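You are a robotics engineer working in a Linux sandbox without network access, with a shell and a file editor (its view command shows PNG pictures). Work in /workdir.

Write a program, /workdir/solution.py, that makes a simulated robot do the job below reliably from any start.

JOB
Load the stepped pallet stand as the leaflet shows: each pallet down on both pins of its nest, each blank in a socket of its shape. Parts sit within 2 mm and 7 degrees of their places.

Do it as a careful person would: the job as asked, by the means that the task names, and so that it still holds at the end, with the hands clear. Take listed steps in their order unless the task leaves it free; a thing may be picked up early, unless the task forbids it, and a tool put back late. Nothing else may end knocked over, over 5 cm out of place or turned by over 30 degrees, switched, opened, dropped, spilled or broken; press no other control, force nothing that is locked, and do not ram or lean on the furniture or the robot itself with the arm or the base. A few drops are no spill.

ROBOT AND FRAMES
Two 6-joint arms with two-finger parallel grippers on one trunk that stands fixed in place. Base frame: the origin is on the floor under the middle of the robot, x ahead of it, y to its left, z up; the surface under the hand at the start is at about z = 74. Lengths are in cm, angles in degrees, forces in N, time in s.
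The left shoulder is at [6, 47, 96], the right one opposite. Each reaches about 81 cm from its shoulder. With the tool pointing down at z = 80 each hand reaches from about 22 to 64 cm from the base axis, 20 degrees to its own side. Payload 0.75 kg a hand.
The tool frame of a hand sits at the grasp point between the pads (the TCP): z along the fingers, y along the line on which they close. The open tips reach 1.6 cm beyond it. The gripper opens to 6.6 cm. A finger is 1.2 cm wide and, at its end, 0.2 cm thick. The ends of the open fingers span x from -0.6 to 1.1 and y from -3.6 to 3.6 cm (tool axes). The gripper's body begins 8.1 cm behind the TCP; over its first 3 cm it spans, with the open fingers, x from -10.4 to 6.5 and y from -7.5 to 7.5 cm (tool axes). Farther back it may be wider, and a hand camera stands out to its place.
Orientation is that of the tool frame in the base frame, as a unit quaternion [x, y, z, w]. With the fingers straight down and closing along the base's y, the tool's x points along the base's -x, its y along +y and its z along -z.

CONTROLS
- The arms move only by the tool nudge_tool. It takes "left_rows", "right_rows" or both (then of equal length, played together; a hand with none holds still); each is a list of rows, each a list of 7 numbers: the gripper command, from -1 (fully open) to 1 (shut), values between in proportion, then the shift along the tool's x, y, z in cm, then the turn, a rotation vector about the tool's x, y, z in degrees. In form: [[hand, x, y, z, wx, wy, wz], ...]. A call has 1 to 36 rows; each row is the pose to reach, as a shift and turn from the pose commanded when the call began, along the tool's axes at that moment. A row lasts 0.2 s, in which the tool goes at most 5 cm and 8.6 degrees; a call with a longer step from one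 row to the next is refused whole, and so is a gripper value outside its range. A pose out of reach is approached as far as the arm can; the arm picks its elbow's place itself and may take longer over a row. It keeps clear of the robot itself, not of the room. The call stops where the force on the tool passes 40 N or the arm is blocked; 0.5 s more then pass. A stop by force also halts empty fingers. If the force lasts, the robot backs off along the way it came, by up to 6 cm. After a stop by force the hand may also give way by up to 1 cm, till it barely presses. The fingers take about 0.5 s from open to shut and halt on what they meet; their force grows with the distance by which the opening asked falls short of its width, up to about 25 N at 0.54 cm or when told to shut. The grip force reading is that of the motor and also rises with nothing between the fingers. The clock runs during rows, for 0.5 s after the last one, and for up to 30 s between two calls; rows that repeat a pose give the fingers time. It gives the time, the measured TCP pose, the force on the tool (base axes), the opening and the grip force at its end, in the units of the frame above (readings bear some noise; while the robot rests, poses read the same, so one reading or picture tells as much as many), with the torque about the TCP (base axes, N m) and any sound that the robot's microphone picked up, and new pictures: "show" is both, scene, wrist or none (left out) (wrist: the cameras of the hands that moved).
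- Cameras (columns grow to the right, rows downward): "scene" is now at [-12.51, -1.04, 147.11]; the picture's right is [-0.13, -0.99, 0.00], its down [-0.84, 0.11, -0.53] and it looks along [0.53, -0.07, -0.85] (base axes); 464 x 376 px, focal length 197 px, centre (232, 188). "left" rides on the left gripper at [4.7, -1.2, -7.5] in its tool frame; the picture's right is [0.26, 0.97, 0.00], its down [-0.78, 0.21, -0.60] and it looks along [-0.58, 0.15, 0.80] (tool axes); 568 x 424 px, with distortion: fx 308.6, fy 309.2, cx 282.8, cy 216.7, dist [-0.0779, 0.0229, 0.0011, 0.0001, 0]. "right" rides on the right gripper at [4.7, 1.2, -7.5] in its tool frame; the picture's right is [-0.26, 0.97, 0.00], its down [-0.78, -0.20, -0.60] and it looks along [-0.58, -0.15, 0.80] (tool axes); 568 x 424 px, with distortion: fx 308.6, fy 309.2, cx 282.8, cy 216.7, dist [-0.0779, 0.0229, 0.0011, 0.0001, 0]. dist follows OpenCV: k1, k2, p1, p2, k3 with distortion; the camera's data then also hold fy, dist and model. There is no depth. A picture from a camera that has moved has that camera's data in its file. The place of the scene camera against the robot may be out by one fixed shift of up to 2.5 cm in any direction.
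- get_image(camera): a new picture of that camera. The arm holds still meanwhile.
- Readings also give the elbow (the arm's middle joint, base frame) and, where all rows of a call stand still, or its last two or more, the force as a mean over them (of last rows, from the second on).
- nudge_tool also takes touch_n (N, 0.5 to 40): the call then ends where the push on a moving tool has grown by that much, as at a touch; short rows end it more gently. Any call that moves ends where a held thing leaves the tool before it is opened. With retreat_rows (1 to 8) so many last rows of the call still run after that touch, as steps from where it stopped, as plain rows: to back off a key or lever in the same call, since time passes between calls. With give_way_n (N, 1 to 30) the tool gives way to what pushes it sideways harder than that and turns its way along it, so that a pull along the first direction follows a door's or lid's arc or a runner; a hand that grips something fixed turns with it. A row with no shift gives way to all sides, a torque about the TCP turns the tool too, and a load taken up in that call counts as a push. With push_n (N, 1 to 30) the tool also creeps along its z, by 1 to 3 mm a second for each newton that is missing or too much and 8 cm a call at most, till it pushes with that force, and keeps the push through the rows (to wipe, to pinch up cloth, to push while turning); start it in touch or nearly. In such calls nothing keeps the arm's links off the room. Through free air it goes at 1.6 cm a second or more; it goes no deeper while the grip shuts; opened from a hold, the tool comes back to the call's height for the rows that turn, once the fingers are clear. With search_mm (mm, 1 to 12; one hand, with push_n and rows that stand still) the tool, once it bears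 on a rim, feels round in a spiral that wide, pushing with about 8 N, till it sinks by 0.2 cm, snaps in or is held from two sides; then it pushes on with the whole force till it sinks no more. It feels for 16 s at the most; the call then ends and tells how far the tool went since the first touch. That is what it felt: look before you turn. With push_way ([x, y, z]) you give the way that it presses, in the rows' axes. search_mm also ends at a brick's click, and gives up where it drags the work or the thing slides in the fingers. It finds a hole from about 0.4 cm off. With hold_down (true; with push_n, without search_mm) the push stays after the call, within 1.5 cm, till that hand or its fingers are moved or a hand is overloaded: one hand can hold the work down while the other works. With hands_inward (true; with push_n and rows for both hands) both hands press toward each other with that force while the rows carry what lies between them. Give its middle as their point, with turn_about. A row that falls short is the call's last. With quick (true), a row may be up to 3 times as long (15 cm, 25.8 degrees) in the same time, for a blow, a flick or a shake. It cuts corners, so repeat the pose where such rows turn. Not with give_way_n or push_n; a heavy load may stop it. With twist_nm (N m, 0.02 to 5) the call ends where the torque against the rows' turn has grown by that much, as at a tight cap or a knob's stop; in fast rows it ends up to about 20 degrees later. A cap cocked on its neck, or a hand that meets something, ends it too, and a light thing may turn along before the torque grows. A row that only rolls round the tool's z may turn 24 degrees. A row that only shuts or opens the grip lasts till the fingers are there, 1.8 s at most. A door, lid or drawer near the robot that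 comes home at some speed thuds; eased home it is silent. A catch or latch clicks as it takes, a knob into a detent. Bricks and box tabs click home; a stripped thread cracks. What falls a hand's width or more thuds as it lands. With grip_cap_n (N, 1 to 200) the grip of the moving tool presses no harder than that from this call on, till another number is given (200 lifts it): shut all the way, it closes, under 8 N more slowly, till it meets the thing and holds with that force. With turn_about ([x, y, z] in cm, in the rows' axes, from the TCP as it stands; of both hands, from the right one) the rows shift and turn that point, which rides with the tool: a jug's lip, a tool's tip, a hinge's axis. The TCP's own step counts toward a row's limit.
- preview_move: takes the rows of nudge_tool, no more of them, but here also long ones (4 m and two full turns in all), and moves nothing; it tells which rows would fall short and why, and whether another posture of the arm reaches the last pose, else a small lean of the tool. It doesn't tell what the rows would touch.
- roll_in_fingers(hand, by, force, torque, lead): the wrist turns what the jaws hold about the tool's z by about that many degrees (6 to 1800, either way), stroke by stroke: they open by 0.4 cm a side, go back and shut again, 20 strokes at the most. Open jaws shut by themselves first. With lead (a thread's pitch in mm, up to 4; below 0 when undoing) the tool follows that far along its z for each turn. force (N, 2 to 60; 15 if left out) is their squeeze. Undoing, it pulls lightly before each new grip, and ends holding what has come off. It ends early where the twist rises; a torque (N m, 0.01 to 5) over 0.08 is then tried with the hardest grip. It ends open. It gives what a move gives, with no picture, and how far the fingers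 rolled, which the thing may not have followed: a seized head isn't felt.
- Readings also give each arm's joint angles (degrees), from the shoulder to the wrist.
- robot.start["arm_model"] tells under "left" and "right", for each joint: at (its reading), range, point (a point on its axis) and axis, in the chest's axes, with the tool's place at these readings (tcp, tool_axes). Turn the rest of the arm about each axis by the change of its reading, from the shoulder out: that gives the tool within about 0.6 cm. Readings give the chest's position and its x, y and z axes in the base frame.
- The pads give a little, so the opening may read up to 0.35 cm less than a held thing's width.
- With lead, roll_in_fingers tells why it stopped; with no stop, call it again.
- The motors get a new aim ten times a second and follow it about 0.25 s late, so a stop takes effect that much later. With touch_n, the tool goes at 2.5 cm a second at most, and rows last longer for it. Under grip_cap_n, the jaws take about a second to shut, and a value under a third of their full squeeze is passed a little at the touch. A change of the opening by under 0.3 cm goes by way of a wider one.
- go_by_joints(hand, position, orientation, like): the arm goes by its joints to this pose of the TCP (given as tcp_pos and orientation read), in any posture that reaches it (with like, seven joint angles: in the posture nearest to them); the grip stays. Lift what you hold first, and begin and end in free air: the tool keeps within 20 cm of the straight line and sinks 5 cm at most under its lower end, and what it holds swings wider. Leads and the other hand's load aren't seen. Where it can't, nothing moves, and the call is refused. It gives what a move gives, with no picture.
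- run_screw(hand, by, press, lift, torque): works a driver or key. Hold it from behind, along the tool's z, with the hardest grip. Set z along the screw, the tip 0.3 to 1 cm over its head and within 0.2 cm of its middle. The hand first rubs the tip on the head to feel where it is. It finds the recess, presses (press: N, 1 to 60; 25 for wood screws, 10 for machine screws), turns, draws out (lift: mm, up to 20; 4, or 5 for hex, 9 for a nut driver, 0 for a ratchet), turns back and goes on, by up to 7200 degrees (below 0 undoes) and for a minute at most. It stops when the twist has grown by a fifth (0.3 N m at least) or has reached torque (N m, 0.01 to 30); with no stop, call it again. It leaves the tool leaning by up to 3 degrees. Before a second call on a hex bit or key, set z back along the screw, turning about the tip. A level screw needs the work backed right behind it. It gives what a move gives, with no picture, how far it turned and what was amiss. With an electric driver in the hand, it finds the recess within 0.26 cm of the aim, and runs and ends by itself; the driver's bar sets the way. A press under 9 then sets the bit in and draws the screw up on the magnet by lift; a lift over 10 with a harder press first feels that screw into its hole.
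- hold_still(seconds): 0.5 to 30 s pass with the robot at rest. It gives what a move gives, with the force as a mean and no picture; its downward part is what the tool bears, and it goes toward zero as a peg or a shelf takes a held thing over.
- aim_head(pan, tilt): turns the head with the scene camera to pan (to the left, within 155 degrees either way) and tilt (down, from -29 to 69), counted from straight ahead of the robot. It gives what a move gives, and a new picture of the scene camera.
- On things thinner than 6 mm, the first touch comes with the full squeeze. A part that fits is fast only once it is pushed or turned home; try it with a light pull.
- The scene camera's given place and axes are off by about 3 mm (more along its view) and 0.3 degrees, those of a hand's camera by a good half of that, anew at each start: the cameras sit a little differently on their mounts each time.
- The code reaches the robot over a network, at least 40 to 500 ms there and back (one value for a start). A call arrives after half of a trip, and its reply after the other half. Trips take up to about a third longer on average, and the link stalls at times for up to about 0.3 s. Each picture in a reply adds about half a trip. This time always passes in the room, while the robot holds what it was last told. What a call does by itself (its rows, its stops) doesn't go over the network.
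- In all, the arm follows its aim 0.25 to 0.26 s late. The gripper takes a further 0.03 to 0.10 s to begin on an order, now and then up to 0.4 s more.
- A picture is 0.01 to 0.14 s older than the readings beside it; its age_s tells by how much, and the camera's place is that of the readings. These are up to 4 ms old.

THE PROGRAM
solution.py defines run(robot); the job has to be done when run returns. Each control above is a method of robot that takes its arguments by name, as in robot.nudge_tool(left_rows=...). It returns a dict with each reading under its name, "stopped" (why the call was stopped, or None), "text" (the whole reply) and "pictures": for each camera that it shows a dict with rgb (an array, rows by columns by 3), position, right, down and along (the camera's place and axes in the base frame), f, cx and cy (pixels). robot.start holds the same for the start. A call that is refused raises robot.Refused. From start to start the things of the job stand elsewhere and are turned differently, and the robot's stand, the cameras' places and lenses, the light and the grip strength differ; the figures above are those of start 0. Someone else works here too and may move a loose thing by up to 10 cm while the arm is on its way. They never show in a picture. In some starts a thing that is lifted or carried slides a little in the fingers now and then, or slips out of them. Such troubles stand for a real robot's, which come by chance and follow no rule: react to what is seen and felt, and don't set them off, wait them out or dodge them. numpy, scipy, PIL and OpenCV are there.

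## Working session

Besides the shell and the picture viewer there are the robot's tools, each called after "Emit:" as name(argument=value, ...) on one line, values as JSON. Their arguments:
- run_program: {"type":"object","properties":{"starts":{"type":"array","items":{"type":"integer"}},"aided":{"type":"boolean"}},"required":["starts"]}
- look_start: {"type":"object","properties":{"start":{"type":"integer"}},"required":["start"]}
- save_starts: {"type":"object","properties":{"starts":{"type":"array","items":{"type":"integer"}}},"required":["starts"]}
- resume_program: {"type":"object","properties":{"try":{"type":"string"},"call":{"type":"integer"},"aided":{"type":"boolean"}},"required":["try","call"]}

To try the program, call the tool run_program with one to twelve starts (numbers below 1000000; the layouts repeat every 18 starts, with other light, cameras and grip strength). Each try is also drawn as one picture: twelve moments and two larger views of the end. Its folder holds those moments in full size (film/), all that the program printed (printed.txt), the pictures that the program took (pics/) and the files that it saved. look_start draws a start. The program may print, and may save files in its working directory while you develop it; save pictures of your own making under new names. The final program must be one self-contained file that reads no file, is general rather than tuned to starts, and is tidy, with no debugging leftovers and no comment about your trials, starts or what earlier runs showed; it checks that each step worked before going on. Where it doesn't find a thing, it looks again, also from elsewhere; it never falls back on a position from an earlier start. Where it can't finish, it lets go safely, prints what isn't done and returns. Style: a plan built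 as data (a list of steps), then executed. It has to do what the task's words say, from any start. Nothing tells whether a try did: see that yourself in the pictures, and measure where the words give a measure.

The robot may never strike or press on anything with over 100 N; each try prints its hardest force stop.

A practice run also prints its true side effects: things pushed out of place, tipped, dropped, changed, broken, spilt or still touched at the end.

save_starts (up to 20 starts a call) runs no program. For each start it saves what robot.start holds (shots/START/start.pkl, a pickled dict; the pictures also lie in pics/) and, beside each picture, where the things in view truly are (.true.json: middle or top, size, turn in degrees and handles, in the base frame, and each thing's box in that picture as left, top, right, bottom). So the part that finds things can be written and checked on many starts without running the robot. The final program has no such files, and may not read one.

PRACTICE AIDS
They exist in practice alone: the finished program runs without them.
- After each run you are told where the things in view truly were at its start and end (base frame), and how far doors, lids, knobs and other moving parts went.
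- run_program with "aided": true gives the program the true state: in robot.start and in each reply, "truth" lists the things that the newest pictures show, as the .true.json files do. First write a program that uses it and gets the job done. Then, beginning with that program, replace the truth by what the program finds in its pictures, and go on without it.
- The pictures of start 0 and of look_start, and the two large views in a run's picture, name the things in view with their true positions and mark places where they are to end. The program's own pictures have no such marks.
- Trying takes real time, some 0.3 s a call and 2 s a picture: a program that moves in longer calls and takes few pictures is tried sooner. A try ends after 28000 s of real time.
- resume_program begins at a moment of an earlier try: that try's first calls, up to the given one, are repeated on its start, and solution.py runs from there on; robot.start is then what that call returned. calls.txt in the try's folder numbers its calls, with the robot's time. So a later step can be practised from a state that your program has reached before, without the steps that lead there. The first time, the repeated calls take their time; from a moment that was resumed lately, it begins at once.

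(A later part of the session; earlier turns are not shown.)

Emit:
run_program(starts=[1013,1014,1015,1016,1017,1018,2001,2002,2009,2010,2011,2018], aided=false)

```text
start 1013: the program ran to its end; ended at 958 s after 558 calls; force stops 0; side effects: none; picture: runs/022_start1013/film.png
truly, at the start (base frame, cm): blue pallet middle [26.2, 0.2, 75.2], turned -5.0 degrees; small aluminium block middle [45.0, -65.2, 76.1], turned -25.0 degrees; red pallet middle [29.3, -10.0, 75.2], turned -85.0 degrees; round brass blank middle [58.9, -60.1, 75.7], turned -48.0 degrees; green pallet middle [47.6, 16.2, 75.2], turned 142.0 degrees; hexagon steel blank middle [63.5, -50.3, 75.7], turned 151.0 degrees; green pallet middle [35.6, 0.9, 75.2], turned -51.0 degrees; hexagon steel blank middle [47.6, -56.2, 76.1], turned -104.0 degrees; blue pallet middle [40.0, -10.0, 75.2], turned -109.0 degrees; small aluminium block middle [49.3, -86.8, 75.7], turned -88.0 degrees; red pallet middle [61.3, -23.0, 75.2], turned -150.0 degrees; round brass blank middle [60.0, -66.1, 75.7], turned 63.0 degrees; red pallet middle [60.5, -12.5, 75.2], turned 92.0 degrees; round brass blank middle [67.5, -68.2, 75.7], turned 120.0 degrees; green pallet middle [51.7, -0.9, 75.2], turned 6.0 degrees; hexagon steel blank middle [47.9, -71.1, 76.1], turned 176.0 degrees
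truly, at the end (base frame, cm): blue pallet middle [34.3, -25.0, 78.8], turned -90.0 degrees; small aluminium block middle [50.8, -45.0, 86.5], turned -90.0 degrees; red pallet middle [50.7, -25.0, 84.8], turned -90.0 degrees; round brass blank middle [50.8, -25.0, 86.5], turned -49.0 degrees; green pallet middle [34.3, -45.0, 78.8], turned 90.0 degrees; hexagon steel blank middle [42.5, -24.9, 83.5], turned 150.0 degrees; green pallet middle [50.7, -35.0, 84.8], turned 90.0 degrees; hexagon steel blank middle [50.7, -35.0, 86.5], turned -150.0 degrees; blue pallet middle [50.7, -45.0, 84.8], turned 90.0 degrees; small aluminium block middle [42.5, -35.0, 83.5], turned 90.0 degrees; red pallet middle [42.5, -45.0, 81.8], turned 90.0 degrees; round brass blank middle [42.6, -45.0, 83.5], turned 63.0 degrees; red pallet middle [34.3, -35.0, 78.8], turned 90.0 degrees; round brass blank middle [34.3, -34.9, 80.5], turned 120.0 degrees; green pallet middle [42.5, -25.0, 81.8], turned -90.0 degrees; hexagon steel blank middle [34.3, -45.0, 80.5], turned 151.0 degrees
The stand is loaded.

start 1014: the program ran to its end; ended at 2237 s after 993 calls; force stops 0; side effects: none; picture: runs/022_start1014/film.png
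truly, at the start (base frame, cm): blue pallet middle [23.0, 1.9, 75.2], turned 69.0 degrees; small aluminium block middle [53.9, -52.1, 75.7], turned 147.0 degrees; red pallet middle [21.8, -9.6, 75.2], turned -106.0 degrees; round brass blank middle [59.1, -52.5, 75.7], turned -114.0 degrees; green pallet middle [24.8, 18.6, 75.2], turned 167.0 degrees; hexagon steel blank middle [53.1, -74.9, 75.7], turned -25.0 degrees; green pallet middle [50.0, 15.5, 75.2], turned -62.0 degrees; blue pallet middle [52.4, 4.4, 75.2], turned 162.0 degrees; small aluminium block middle [42.6, -61.6, 76.1], turned -113.0 degrees; red pallet middle [35.3, -5.1, 75.2], turned 38.0 degrees; round brass blank middle [28.7, -61.7, 76.1], turned -112.0 degrees; red pallet middle [57.6, -21.9, 75.2], turned 58.0 degrees; round brass blank middle [29.3, -80.2, 75.7], turned 35.0 degrees; green pallet middle [55.4, -8.4, 75.2], turned -164.0 degrees; hexagon steel blank middle [51.2, -69.6, 75.7], turned 104.0 degrees; blue pallet middle [39.8, 10.8, 75.2], turned 35.0 degrees
truly, at the end (base frame, cm): blue pallet middle [45.7, -40.0, 84.8], turned -90.0 degrees; small aluminium block middle [37.6, -30.0, 83.5], turned 90.0 degrees; red pallet middle [29.3, -30.0, 78.8], turned 90.0 degrees; round brass blank middle [45.8, -20.0, 86.5], turned -66.0 degrees; green pallet middle [29.3, -40.0, 78.8], turned -90.0 degrees; hexagon steel blank middle [45.8, -30.0, 86.5], turned -30.0 degrees; green pallet middle [37.5, -20.0, 81.8], turned -90.0 degrees; hexagon steel blank middle [29.4, -40.0, 80.5], turned 30.0 degrees; blue pallet middle [37.5, -30.0, 81.8], turned 90.0 degrees; small aluminium block middle [29.3, -19.9, 80.5], turned 90.0 degrees; red pallet middle [45.7, -20.0, 84.8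], turned -90.0 degrees; round brass blank middle [29.4, -30.0, 80.5], turned -112.0 degrees; red pallet middle [37.5, -40.0, 81.8], turned -90.0 degrees; round brass blank middle [37.5, -40.0, 83.5], turned 34.0 degrees; green pallet middle [45.7, -30.0, 84.8], turned 90.0 degrees; hexagon steel blank middle [37.6, -20.0, 83.5], turned -90.0 degrees
The stand is loaded.

start 1015: the program ran to its end; ended at 1317 s after 695 calls; force stops 0; side effects: none; picture: runs/022_start1015/film.png
truly, at the start (base frame, cm): blue pallet middle [22.4, 7.5, 75.2], turned -86.0 degrees; small aluminium block middle [26.6, -58.5, 76.1], turned -98.0 degrees; red pallet middle [24.0, -3.4, 75.2], turned -121.0 degrees; round brass blank middle [56.8, -35.8, 75.7], turned 8.0 degrees; green pallet middle [29.2, 18.4, 75.2], turned 40.0 degrees; hexagon steel blank middle [40.6, -56.3, 76.1], turned -64.0 degrees; green pallet middle [43.1, 26.8, 75.2], turned 97.0 degrees; blue pallet middle [33.9, 9.1, 75.2], turned -102.0 degrees; small aluminium block middle [31.3, -61.8, 76.1], turned 40.0 degrees; red pallet middle [36.2, -1.3, 75.2], turned -61.0 degrees; round brass blank middle [42.8, -46.4, 75.7], turned -152.0 degrees; red pallet middle [47.1, -0.9, 75.2], turned -103.0 degrees; round brass blank middle [39.9, -67.7, 76.1], turned -53.0 degrees; green pallet middle [57.3, -7.3, 75.2], turned 170.0 degrees; blue pallet middle [50.2, 9.2, 75.2], turned 113.0 degrees; small aluminium block middle [32.8, -66.8, 76.1], turned 13.0 degrees
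truly, at the end (base frame, cm): blue pallet middle [45.7, -35.0, 84.8], turned 90.0 degrees; small aluminium block middle [29.3, -14.9, 80.5], turned 90.0 degrees; red pallet middle [29.3, -25.0, 78.8], turned -90.0 degrees; round brass blank middle [29.2, -25.0, 80.5], turned 1.0 degrees; green pallet middle [37.5, -15.0, 81.8], turned -90.0 degrees; green pallet middle [29.3, -35.0, 78.8], turned 90.0 degrees; hexagon steel blank middle [37.5, -15.0, 83.5], turned 90.0 degrees; blue pallet middle [37.5, -25.0, 81.8], turned 90.0 degrees; small aluminium block middle [45.7, -35.0, 86.5], turned 90.0 degrees; red pallet middle [45.7, -15.0, 84.8], turned -90.0 degrees; round brass blank middle [37.4, -35.0, 83.5], turned -150.0 degrees; red pallet middle [37.5, -35.0, 81.8], turned 90.0 degrees; round brass blank middle [45.7, -14.9, 86.5], turned -50.0 degrees; green pallet middle [45.7, -25.0, 84.8], turned 90.0 degrees; hexagon steel blank middle [29.3, -34.9, 80.5], turned 30.0 degrees; blue pallet middle [29.3, -15.0, 78.8], turned 90.0 degrees
The stand is loaded.

start 1016: the program ran to its end; ended at 930 s after 513 calls; force stops 0; side effects: none; picture: runs/022_start1016/film.png
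truly, at the start (base frame, cm): blue pallet middle [30.7, -5.3, 75.2], turned -81.0 degrees; small aluminium block middle [57.9, -66.9, 75.7], turned -140.0 degrees; red pallet middle [28.5, -14.9, 75.2], turned -96.0 degrees; round brass blank middle [51.1, -65.3, 76.1], turned -134.0 degrees; green pallet middle [26.9, 2.9, 75.2], turned -113.0 degrees; hexagon steel blank middle [33.1, -68.7, 76.1], turned 115.0 degrees; green pallet middle [46.3, 13.3, 75.2], turned -177.0 degrees; hexagon steel blank middle [62.7, -37.6, 75.7], turned 65.0 degrees; blue pallet middle [46.7, -5.1, 75.2], turned -108.0 degrees; small aluminium block middle [31.2, -76.4, 76.1], turned 68.0 degrees; red pallet middle [38.4, -14.9, 75.2], turned -19.0 degrees; round brass blank middle [28.9, -67.6, 76.1], turned 145.0 degrees; red pallet middle [58.4, -13.4, 75.2], turned 52.0 degrees; round brass blank middle [42.1, -75.7, 76.1], turned -17.0 degrees; green pallet middle [55.9, 3.8, 75.2], turned 88.0 degrees; hexagon steel blank middle [47.2, -86.1, 75.7], turned -24.0 degrees
truly, at the end (base frame, cm): blue pallet middle [50.7, -45.0, 84.8], turned -90.0 degrees; small aluminium block middle [50.7, -45.0, 86.5], turned 90.0 degrees; red pallet middle [50.7, -25.0, 84.8], turned 90.0 degrees; round brass blank middle [42.5, -45.1, 83.5], turned -130.0 degrees; green pallet middle [50.7, -35.0, 84.8], turned 90.0 degrees; hexagon steel blank middle [50.8, -35.0, 86.5], turned 90.0 degrees; green pallet middle [42.5, -25.0, 81.8], turned 90.0 degrees; hexagon steel blank middle [34.3, -45.0, 80.5], turned 30.0 degrees; blue pallet middle [34.3, -25.0, 78.8], turned 90.0 degrees; small aluminium block middle [42.5, -35.0, 83.5], turned -90.0 degrees; red pallet middle [42.5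, -45.0, 81.8], turned -90.0 degrees; round brass blank middle [34.4, -35.0, 80.5], turned 143.0 degrees; red pallet middle [34.3, -35.0, 78.8], turned 90.0 degrees; round brass blank middle [50.8, -25.0, 86.5], turned -16.0 degrees; green pallet middle [34.3, -45.0, 78.8], turned 90.0 degrees; hexagon steel blank middle [42.5, -25.0, 83.5], turned -29.0 degrees
The stand is loaded.

start 1017: the program ran to its end; ended at 1294 s after 663 calls; force stops 0; side effects: none; picture: runs/022_start1017/film.png
truly, at the start (base frame, cm): blue pallet middle [30.4, 39.9, 75.2], turned 75.0 degrees; small aluminium block middle [33.3, -60.1, 76.1], turned -174.0 degrees; red pallet middle [22.8, 5.2, 75.2], turned -104.0 degrees; round brass blank middle [41.2, -58.4, 76.1], turned 178.0 degrees; green pallet middle [26.3, 29.4, 75.2], turned 72.0 degrees; green pallet middle [42.6, 23.4, 75.2], turned 55.0 degrees; hexagon steel blank middle [38.2, -34.3, 75.7], turned -170.0 degrees; blue pallet middle [26.6, 17.1, 75.2], turned 147.0 degrees; small aluminium block middle [41.2, -49.9, 76.1], turned -67.0 degrees; red pallet middle [37.6, 4.6, 75.2], turned -92.0 degrees; round brass blank middle [26.4, -36.5, 75.7], turned -69.0 degrees; red pallet middle [52.9, 25.6, 75.2], turned -79.0 degrees; round brass blank middle [54.2, -46.6, 75.7], turned -36.0 degrees; green pallet middle [50.8, 36.6, 75.2], turned -99.0 degrees; hexagon steel blank middle [52.1, -37.4, 75.7], turned -172.0 degrees; blue pallet middle [50.8, 11.0, 75.2], turned 112.0 degrees
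truly, at the end (base frame, cm): blue pallet middle [37.5, -15.0, 81.8], turned -90.0 degrees; small aluminium block middle [37.6, -15.0, 83.5], turned 90.0 degrees; red pallet middle [45.7, -5.0, 84.8], turned 90.0 degrees; round brass blank middle [45.7, -5.0, 86.5], turned -133.0 degrees; green pallet middle [29.3, -25.0, 78.8], turned 90.0 degrees; hexagon steel blank middle [45.7, -15.0, 86.5], turned 31.0 degrees; green pallet middle [45.7, -15.0, 84.8], turned -90.0 degrees; hexagon steel blank middle [29.3, -25.0, 80.5], turned 150.0 degrees; blue pallet middle [29.3, -5.0, 78.8], turned -90.0 degrees; small aluminium block middle [45.7, -25.0, 86.5], turned -90.0 degrees; red pallet middle [29.3, -15.0, 78.8], turned -90.0 degrees; round brass blank middle [37.5, -25.0, 83.5], turned -64.0 degrees; red pallet middle [37.5, -25.0, 81.8], turned -90.0 degrees; round brass blank middle [29.4, -15.0, 80.5], turned -36.0 degrees; green pallet middle [37.5, -5.0, 81.8], turned 90.0 degrees; hexagon steel blank middle [37.5, -5.0, 83.5], turned 151.0 degrees
The stand is loaded.

start 1018: the program ran to its end; ended at 1059 s after 537 calls; force stops 0; side effects: none; picture: runs/022_start1018/film.png
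truly, at the start (base frame, cm): blue pallet middle [26.8, 0.7, 75.2], turned -69.0 degrees; small aluminium block middle [48.1, -75.6, 75.7], turned 139.0 degrees; red pallet middle [21.8, -9.8, 75.2], turned -120.0 degrees; round brass blank middle [33.5, -77.7, 75.7], turned 35.0 degrees; green pallet middle [40.5, 13.0, 75.2], turned -10.0 degrees; hexagon steel blank middle [49.1, -50.1, 75.1], turned 23.0 degrees; green pallet middle [29.7, 12.7, 75.2], turned 95.0 degrees; hexagon steel blank middle [62.1, -63.7, 75.7], turned 68.0 degrees; blue pallet middle [43.5, 2.7, 75.2], turned 99.0 degrees; small aluminium block middle [50.7, -58.4, 75.7], turned -85.0 degrees; red pallet middle [44.1, -9.1, 75.2], turned -99.0 degrees; round brass blank middle [56.5, -70.8, 75.7], turned -99.0 degrees; red pallet middle [55.9, -9.6, 75.2], turned -53.0 degrees; round brass blank middle [59.3, -43.5, 75.7], turned -89.0 degrees; green pallet middle [50.7, 12.5, 75.2], turned -121.0 degrees; hexagon steel blank middle [25.4, -65.8, 76.1], turned -39.0 degrees
truly, at the end (base frame, cm): blue pallet middle [45.7, -40.0, 84.8], turned -90.0 degrees; small aluminium block middle [45.7, -40.0, 86.5], turned 90.0 degrees; red pallet middle [45.7, -20.0, 84.8], turned 90.0 degrees; round brass blank middle [37.5, -40.0, 83.5], turned 35.0 degrees; green pallet middle [45.7, -30.0, 84.8], turned 90.0 degrees; hexagon steel blank middle [29.3, -40.0, 80.5], turned 30.0 degrees; green pallet middle [37.5, -20.0, 81.8], turned 90.0 degrees; hexagon steel blank middle [37.5, -20.0, 83.5], turned 30.0 degrees; blue pallet middle [37.5, -30.0, 81.8], turned -90.0 degrees; small aluminium block middle [37.5, -30.0, 83.5], turned -89.0 degrees; red pallet middle [37.5, -40.0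, 81.8], turned -90.0 degrees; round brass blank middle [29.4, -30.0, 80.5], turned -100.0 degrees; red pallet middle [29.3, -30.0, 78.8], turned -90.0 degrees; round brass blank middle [45.7, -20.0, 86.5], turned -87.0 degrees; green pallet middle [29.3, -40.0, 78.8], turned 90.0 degrees; hexagon steel blank middle [45.7, -30.0, 86.5], turned -90.0 degrees
The stand is loaded.

start 2001: the program ran to its end; ended at 912 s after 528 calls; force stops 0; side effects: none; picture: runs/022_start2001/film.png
truly, at the start (base frame, cm): blue pallet middle [29.5, 2.5, 75.2], turned -70.0 degrees; small aluminium block middle [36.1, -69.0, 76.1], turned 119.0 degrees; red pallet middle [31.4, -5.9, 75.2], turned -95.0 degrees; round brass blank middle [56.7, -41.0, 75.7], turned 129.0 degrees; green pallet middle [26.6, 14.3, 75.2], turned -105.0 degrees; hexagon steel blank middle [36.4, -63.3, 76.1], turned 44.0 degrees; green pallet middle [37.4, 13.4, 75.2], turned -175.0 degrees; hexagon steel blank middle [36.3, -48.3, 75.7], turned -119.0 degrees; blue pallet middle [43.3, 1.6, 75.2], turned 178.0 degrees; small aluminium block middle [58.5, -48.4, 75.7], turned -13.0 degrees; red pallet middle [55.6, -27.1, 75.2], turned 147.0 degrees; round brass blank middle [41.0, -52.8, 76.1], turned 2.0 degrees; red pallet middle [56.1, -5.6, 75.2], turned 172.0 degrees; round brass blank middle [38.8, -78.6, 75.7], turned -116.0 degrees; green pallet middle [45.9, 17.5, 75.2], turned -150.0 degrees; hexagon steel blank middle [22.3, -47.6, 75.7], turned -75.0 degrees
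truly, at the end (base frame, cm): blue pallet middle [45.7, -40.0, 84.8], turned 90.0 degrees; small aluminium block middle [37.5, -30.0, 83.5], turned 90.0 degrees; red pallet middle [45.7, -20.0, 84.8], turned 90.0 degrees; round brass blank middle [29.3, -30.0, 80.5], turned 144.0 degrees; green pallet middle [29.3, -40.0, 78.8], turned -90.0 degrees; hexagon steel blank middle [45.7, -30.0, 86.5], turned 30.0 degrees; green pallet middle [45.7, -30.0, 84.8], turned -90.0 degrees; hexagon steel blank middle [37.6, -20.0, 83.5], turned -150.0 degrees; blue pallet middle [37.5, -30.0, 81.8], turned 90.0 degrees; small aluminium block middle [45.7, -40.0, 86.5], turned -90.0 degrees; red pallet middle [29.3, -30.0, 78.8], turned -90.0 degrees; round brass blank middle [37.6, -40.0, 83.5], turned -1.0 degrees; red pallet middle [37.5, -40.0, 81.8], turned -90.0 degrees; round brass blank middle [45.7, -20.0, 86.5], turned -115.0 degrees; green pallet middle [37.5, -20.0, 81.8], turned 90.0 degrees; hexagon steel blank middle [29.3, -40.0, 80.5], turned -90.0 degrees
The stand is loaded.

start 2002: the program ran to its end; ended at 905 s after 537 calls; force stops 0; side effects: none; picture: runs/022_start2002/film.png
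truly, at the start (base frame, cm): blue pallet middle [29.0, 21.7, 75.2], turned -28.0 degrees; small aluminium block middle [42.4, -76.8, 75.7], turned -146.0 degrees; red pallet middle [22.2, -11.7, 75.2], turned -77.0 degrees; round brass blank middle [42.4, -68.9, 76.1], turned 138.0 degrees; green pallet middle [24.6, 0.9, 75.2], turned -174.0 degrees; hexagon steel blank middle [32.9, -49.2, 75.7], turned -138.0 degrees; green pallet middle [39.7, 12.0, 75.2], turned 59.0 degrees; hexagon steel blank middle [33.6, -82.6, 75.7], turned -47.0 degrees; blue pallet middle [37.6, -3.0, 75.2], turned 123.0 degrees; small aluminium block middle [38.5, -61.2, 76.1], turned 158.0 degrees; red pallet middle [35.8, -11.2, 75.2], turned 83.0 degrees; round brass blank middle [55.2, -40.1, 75.7], turned 106.0 degrees; red pallet middle [54.6, -10.9, 75.2], turned 137.0 degrees; round brass blank middle [36.1, -55.5, 76.1], turned -12.0 degrees; green pallet middle [50.4, 14.7, 75.2], turned 165.0 degrees; hexagon steel blank middle [57.2, -49.8, 75.7], turned -158.0 degrees
truly, at the end (base frame, cm): blue pallet middle [37.5, -30.0, 81.8], turned -90.0 degrees; small aluminium block middle [37.5, -30.0, 83.5], turned 90.0 degrees; red pallet middle [45.7, -20.0, 84.8], turned -90.0 degrees; round brass blank middle [37.5, -40.0, 83.5], turned 143.0 degrees; green pallet middle [45.7, -30.0, 84.8], turned 90.0 degrees; hexagon steel blank middle [29.2, -40.0, 80.5], turned -90.0 degrees; green pallet middle [29.3, -40.0, 78.8], turned -90.0 degrees; hexagon steel blank middle [37.5, -19.9, 83.5], turned -90.0 degrees; blue pallet middle [45.7, -40.0, 84.8], turned 90.0 degrees; small aluminium block middle [45.7, -40.0, 86.5], turned 89.0 degrees; red pallet middle [29.3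, -30.0, 78.8], turned 90.0 degrees; round brass blank middle [29.3, -30.0, 80.5], turned 98.0 degrees; red pallet middle [37.5, -40.0, 81.8], turned 90.0 degrees; round brass blank middle [45.8, -20.0, 86.5], turned -14.0 degrees; green pallet middle [37.5, -20.0, 81.8], turned 90.0 degrees; hexagon steel blank middle [45.7, -30.0, 86.5], turned -150.0 degrees
The stand is loaded.

start 2009: the program ran to its end; ended at 1201 s after 645 calls; force stops 0; side effects: none; picture: runs/022_start2009/film.png
truly, at the start (base frame, cm): blue pallet middle [52.0, -4.7, 75.2], turned -64.0 degrees; small aluminium block middle [62.8, -56.9, 75.7], turned 104.0 degrees; red pallet middle [36.7, -9.3, 75.2], turned -62.0 degrees; round brass blank middle [46.9, -46.9, 75.7], turned -145.0 degrees; green pallet middle [46.6, 13.1, 75.2], turned 97.0 degrees; green pallet middle [61.5, 17.8, 75.2], turned 121.0 degrees; blue pallet middle [45.7, 3.8, 75.2], turned -92.0 degrees; small aluminium block middle [56.3, -69.8, 76.1], turned 42.0 degrees; red pallet middle [63.5, -4.0, 75.2], turned 65.0 degrees; red pallet middle [67.6, -39.0, 75.2], turned 76.0 degrees; round brass blank middle [30.5, -39.6, 75.7], turned -82.0 degrees; green pallet middle [61.6, 6.4, 75.2], turned 7.0 degrees; blue pallet middle [36.1, 9.8, 75.2], turned 167.0 degrees
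truly, at the end (base frame, cm): blue pallet middle [55.7, -40.0, 84.8], turned 90.0 degrees; small aluminium block middle [55.7, -40.0, 86.5], turned -90.0 degrees; red pallet middle [47.5, -40.0, 81.8], turned -90.0 degrees; round brass blank middle [39.3, -30.0, 80.5], turned -145.0 degrees; green pallet middle [55.7, -30.0, 84.8], turned -90.0 degrees; hexagon steel blank middle [55.8, -30.0, 86.5], turned 31.0 degrees; green pallet middle [47.5, -20.0, 81.8], turned 90.0 degrees; blue pallet middle [39.3, -20.0, 78.8], turned -90.0 degrees; small aluminium block middle [47.5, -30.0, 83.5], turned -90.0 degrees; red pallet middle [39.3, -30.0, 78.8], turned -90.0 degrees; red pallet middle [55.7, -20.0, 84.8], turned -90.0 degrees; green pallet middle [39.3, -40.0, 78.8], turned -90.0 degrees; hexagon steel blank middle [39.4, -40.0, 80.5], turned -90.0 degrees; blue pallet middle [47.5, -30.0, 81.8], turned 90.0 degrees; small aluminium block middle [39.3, -20.0, 80.5], turned -90.0 degrees; grey blank tray middle [46.0, -62.5, 74.8], turned -90.0 degrees
The stand is loaded.

start 2010: the program ran to its end; ended at 970 s after 503 calls; force stops 0; side effects: none; picture: runs/022_start2010/film.png
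truly, at the start (base frame, cm): blue pallet middle [40.1, 24.1, 75.2], turned -153.0 degrees; small aluminium block middle [31.6, -71.1, 76.1], turned 2.0 degrees; red pallet middle [53.2, -5.4, 75.2], turned 86.0 degrees; round brass blank middle [59.4, -37.8, 75.7], turned -158.0 degrees; green pallet middle [31.1, 3.9, 75.2], turned -164.0 degrees; hexagon steel blank middle [31.1, -61.8, 76.1], turned 62.0 degrees; green pallet middle [40.2, 3.6, 75.2], turned -131.0 degrees; hexagon steel blank middle [35.7, -67.4, 76.1], turned 8.0 degrees; blue pallet middle [21.9, -2.3, 75.2], turned -149.0 degrees; small aluminium block middle [55.0, -50.8, 75.7], turned 27.0 degrees; red pallet middle [38.8, -8.9, 75.2], turned -134.0 degrees; round brass blank middle [42.5, -51.4, 76.1], turned -69.0 degrees; red pallet middle [57.8, -17.7, 75.2], turned 12.0 degrees; round brass blank middle [61.2, -52.7, 75.7], turned -112.0 degrees; green pallet middle [56.2, 13.9, 75.2], turned 176.0 degrees; hexagon steel blank middle [33.9, -79.8, 75.7], turned 124.0 degrees
truly, at the end (base frame, cm): blue pallet middle [29.3, -20.0, 78.8], turned 90.0 degrees; small aluminium block middle [29.3, -20.0, 80.5], turned -90.0 degrees; red pallet middle [37.5, -40.0, 81.8], turned -90.0 degrees; round brass blank middle [37.6, -40.0, 83.5], turned -159.0 degrees; green pallet middle [45.7, -30.0, 84.8], turned 90.0 degrees; hexagon steel blank middle [29.3, -40.0, 80.5], turned 30.0 degrees; green pallet middle [37.5, -20.0, 81.8], turned 90.0 degrees; hexagon steel blank middle [37.5, -20.0, 83.5], turned -30.0 degrees; blue pallet middle [45.7, -40.0, 84.8], turned 90.0 degrees; small aluminium block middle [37.5, -30.0, 83.5], turned -91.0 degrees; red pallet middle [45.7,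 -20.0, 84.8], turned 90.0 degrees; round brass blank middle [45.7, -20.0, 86.5], turned -68.0 degrees; red pallet middle [29.3, -30.0, 78.8], turned 90.0 degrees; round brass blank middle [29.4, -30.0, 80.5], turned -111.0 degrees; green pallet middle [29.3, -40.0, 78.8], turned 90.0 degrees; hexagon steel blank middle [45.7, -30.0, 86.5], turned 90.0 degrees
The stand is loaded.

start 2011: the program ran to its end; ended at 1019 s after 549 calls; force stops 0; side effects: none; picture: runs/022_start2011/film.png
truly, at the start (base frame, cm): blue pallet middle [22.7, 1.0, 75.2], turned -111.0 degrees; small aluminium block middle [30.8, -70.9, 76.1], turned -99.0 degrees; red pallet middle [25.1, -9.9, 75.2], turned -92.0 degrees; round brass blank middle [37.3, -71.0, 76.1], turned 64.0 degrees; green pallet middle [42.5, 4.9, 75.2], turned 88.0 degrees; hexagon steel blank middle [59.3, -39.9, 75.7], turned 114.0 degrees; green pallet middle [36.7, 16.0, 75.2], turned -66.0 degrees; hexagon steel blank middle [31.7, -84.2, 75.7], turned -146.0 degrees; blue pallet middle [31.0, 1.3, 75.2], turned -1.0 degrees; small aluminium block middle [52.4, -32.3, 75.7], turned -78.0 degrees; red pallet middle [39.8, -5.6, 75.2], turned -77.0 degrees; round brass blank middle [42.5, -78.7, 75.7], turned -57.0 degrees; red pallet middle [55.5, -18.0, 75.2], turned -15.0 degrees; round brass blank middle [33.3, -49.0, 75.7], turned -101.0 degrees; green pallet middle [50.5, 13.6, 75.2], turned 13.0 degrees; hexagon steel blank middle [42.2, -63.9, 76.1], turned 102.0 degrees
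truly, at the end (base frame, cm): blue pallet middle [45.7, -40.0, 84.8], turned 90.0 degrees; small aluminium block middle [29.3, -20.0, 80.5], turned 90.0 degrees; red pallet middle [37.5, -40.0, 81.8], turned 90.0 degrees; round brass blank middle [37.5, -40.0, 83.5], turned 65.0 degrees; green pallet middle [45.7, -30.0, 84.8], turned -90.0 degrees; hexagon steel blank middle [29.3, -40.0, 80.5], turned 89.0 degrees; green pallet middle [37.5, -20.0, 81.8], turned -90.0 degrees; hexagon steel blank middle [37.5, -20.0, 83.5], turned -150.0 degrees; blue pallet middle [37.5, -30.0, 81.8], turned -90.0 degrees; small aluminium block middle [37.6, -30.0, 83.5], turned -90.0 degrees; red pallet middle [45.7, -20.0, 84.8], turned -90.0 degrees; round brass blank middle [45.8, -20.0, 86.5], turned -63.0 degrees; red pallet middle [29.3, -30.0, 78.8], turned 90.0 degrees; round brass blank middle [29.3, -30.0, 80.5], turned -102.0 degrees; green pallet middle [29.3, -40.0, 78.8], turned -90.0 degrees; hexagon steel blank middle [45.8, -30.0, 86.5], turned 90.0 degrees
The stand is loaded.

start 2018: the program ran to its end; ended at 1273 s after 597 calls; force stops 0; side effects: none; picture: runs/022_start2018/film.png
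truly, at the start (base frame, cm): blue pallet middle [24.5, 13.0, 75.2], turned -103.0 degrees; small aluminium block middle [58.5, -19.8, 75.7], turned 126.0 degrees; red pallet middle [36.0, 7.8, 75.2], turned -103.0 degrees; round brass blank middle [29.3, -65.0, 75.7], turned -156.0 degrees; green pallet middle [28.3, 28.5, 75.2], turned 20.0 degrees; green pallet middle [54.1, 34.2, 75.2], turned -18.0 degrees; blue pallet middle [35.1, 18.2, 75.2], turned 4.0 degrees; red pallet middle [55.9, -11.2, 75.2], turned -132.0 degrees; round brass blank middle [41.7, -54.7, 76.1], turned -58.0 degrees; red pallet middle [53.5, 5.0, 75.2], turned 57.0 degrees; round brass blank middle [41.3, -32.8, 75.7], turned 29.0 degrees; green pallet middle [41.0, 29.1, 75.2], turned 123.0 degrees; hexagon steel blank middle [32.9, -42.0, 76.1], turned 7.0 degrees; blue pallet middle [46.2, 14.3, 75.2], turned 121.0 degrees; small aluminium block middle [52.0, -53.3, 75.7], turned 89.0 degrees; grey blank tray middle [36.0, -47.5, 74.8], turned -90.0 degrees
truly, at the end (base frame, cm): blue pallet middle [45.7, -25.0, 84.8], turned 90.0 degrees; small aluminium block middle [29.3, -5.0, 80.5], turned 90.0 degrees; red pallet middle [37.5, -25.0, 81.8], turned -90.0 degrees; round brass blank middle [45.7, -5.0, 86.5], turned -42.0 degrees; green pallet middle [45.7, -15.0, 84.8], turned -90.0 degrees; hexagon steel blank middle [37.5, -5.0, 83.5], turned 90.0 degrees; green pallet middle [37.5, -5.0, 81.8], turned 90.0 degrees; hexagon steel blank middle [29.3, -25.0, 80.5], turned 150.0 degrees; blue pallet middle [29.3, -5.0, 78.8], turned 90.0 degrees; small aluminium block middle [37.6, -15.0, 83.5], turned 90.0 degrees; red pallet middle [45.7, -5.0, 84.8], turned -90.0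 degrees; round brass blank middle [37.5, -25.0, 83.5], turned -55.0 degrees; red pallet middle [29.3, -15.0, 78.8], turned 90.0 degrees; round brass blank middle [29.3, -14.9, 80.5], turned 42.0 degrees; green pallet middle [29.3, -25.0, 78.8], turned -90.0 degrees; hexagon steel blank middle [45.7, -15.0, 86.5], turned -30.0 degrees
The stand is loaded.
```

```bash
cd /workdir && cp solution.py /tmp/solution_022.py && cat dev/ends.py && python3 dev/ends.py 022 && ls runs/022_start1014 runs/022_start1014/film && ls runs/022_start1014/pics | wc -l && tail -5 runs/022_start1014/calls.txt | cut -c1-200
```

```text
# for each try of a run, the one of its last pictures that shows most of the stand
from lib import *
ims=[];lab=[]
for d in sorted(glob.glob('runs/%s_start*/'%sys.argv[1])):
    best=None
    for f in sorted(glob.glob(d+'pics/*t.png'),key=lambda f:int(os.path.basename(f).split('_')[0]))[-5:]:
        rgb=cv2.imread(f)[...,::-1];v=View({**json.load(open(f[:-3]+'json')),'rgb':rgb});m=colour_masks(v)
        sc=[sorted([len(b) for b in blobs(widened(m[c],3),60)]+[0]*3)[-3] for c in('red','green','blue')]
        s=min(sc)+.5*sc[2]+.02*sum(sc)
        if best is None or s>best[0]: best=s,rgb,f
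    ims.append(np.ascontiguousarray(best[1]));lab.append(d.split('start')[1][:-1])
mont(ims,'/tmp/m.png',3,.9,lab)
runs/022_start1014:
calls.txt
film
film.png
pics
printed.txt
solution.py

runs/022_start1014/film:
00_0s.png
01_59s.png
02_132s.png
03_212s.png
04_337s.png
05_526s.png
06_816s.png
07_1014s.png
08_1259s.png
09_1552s.png
10_1910s.png
11_2237s.png
824
989 2227.4 s nudge_tool
990 2227.7 s get_image
991 2232.0 s nudge_tool
992 2232.2 s get_image
993 2237.3 s nudge_tool
```

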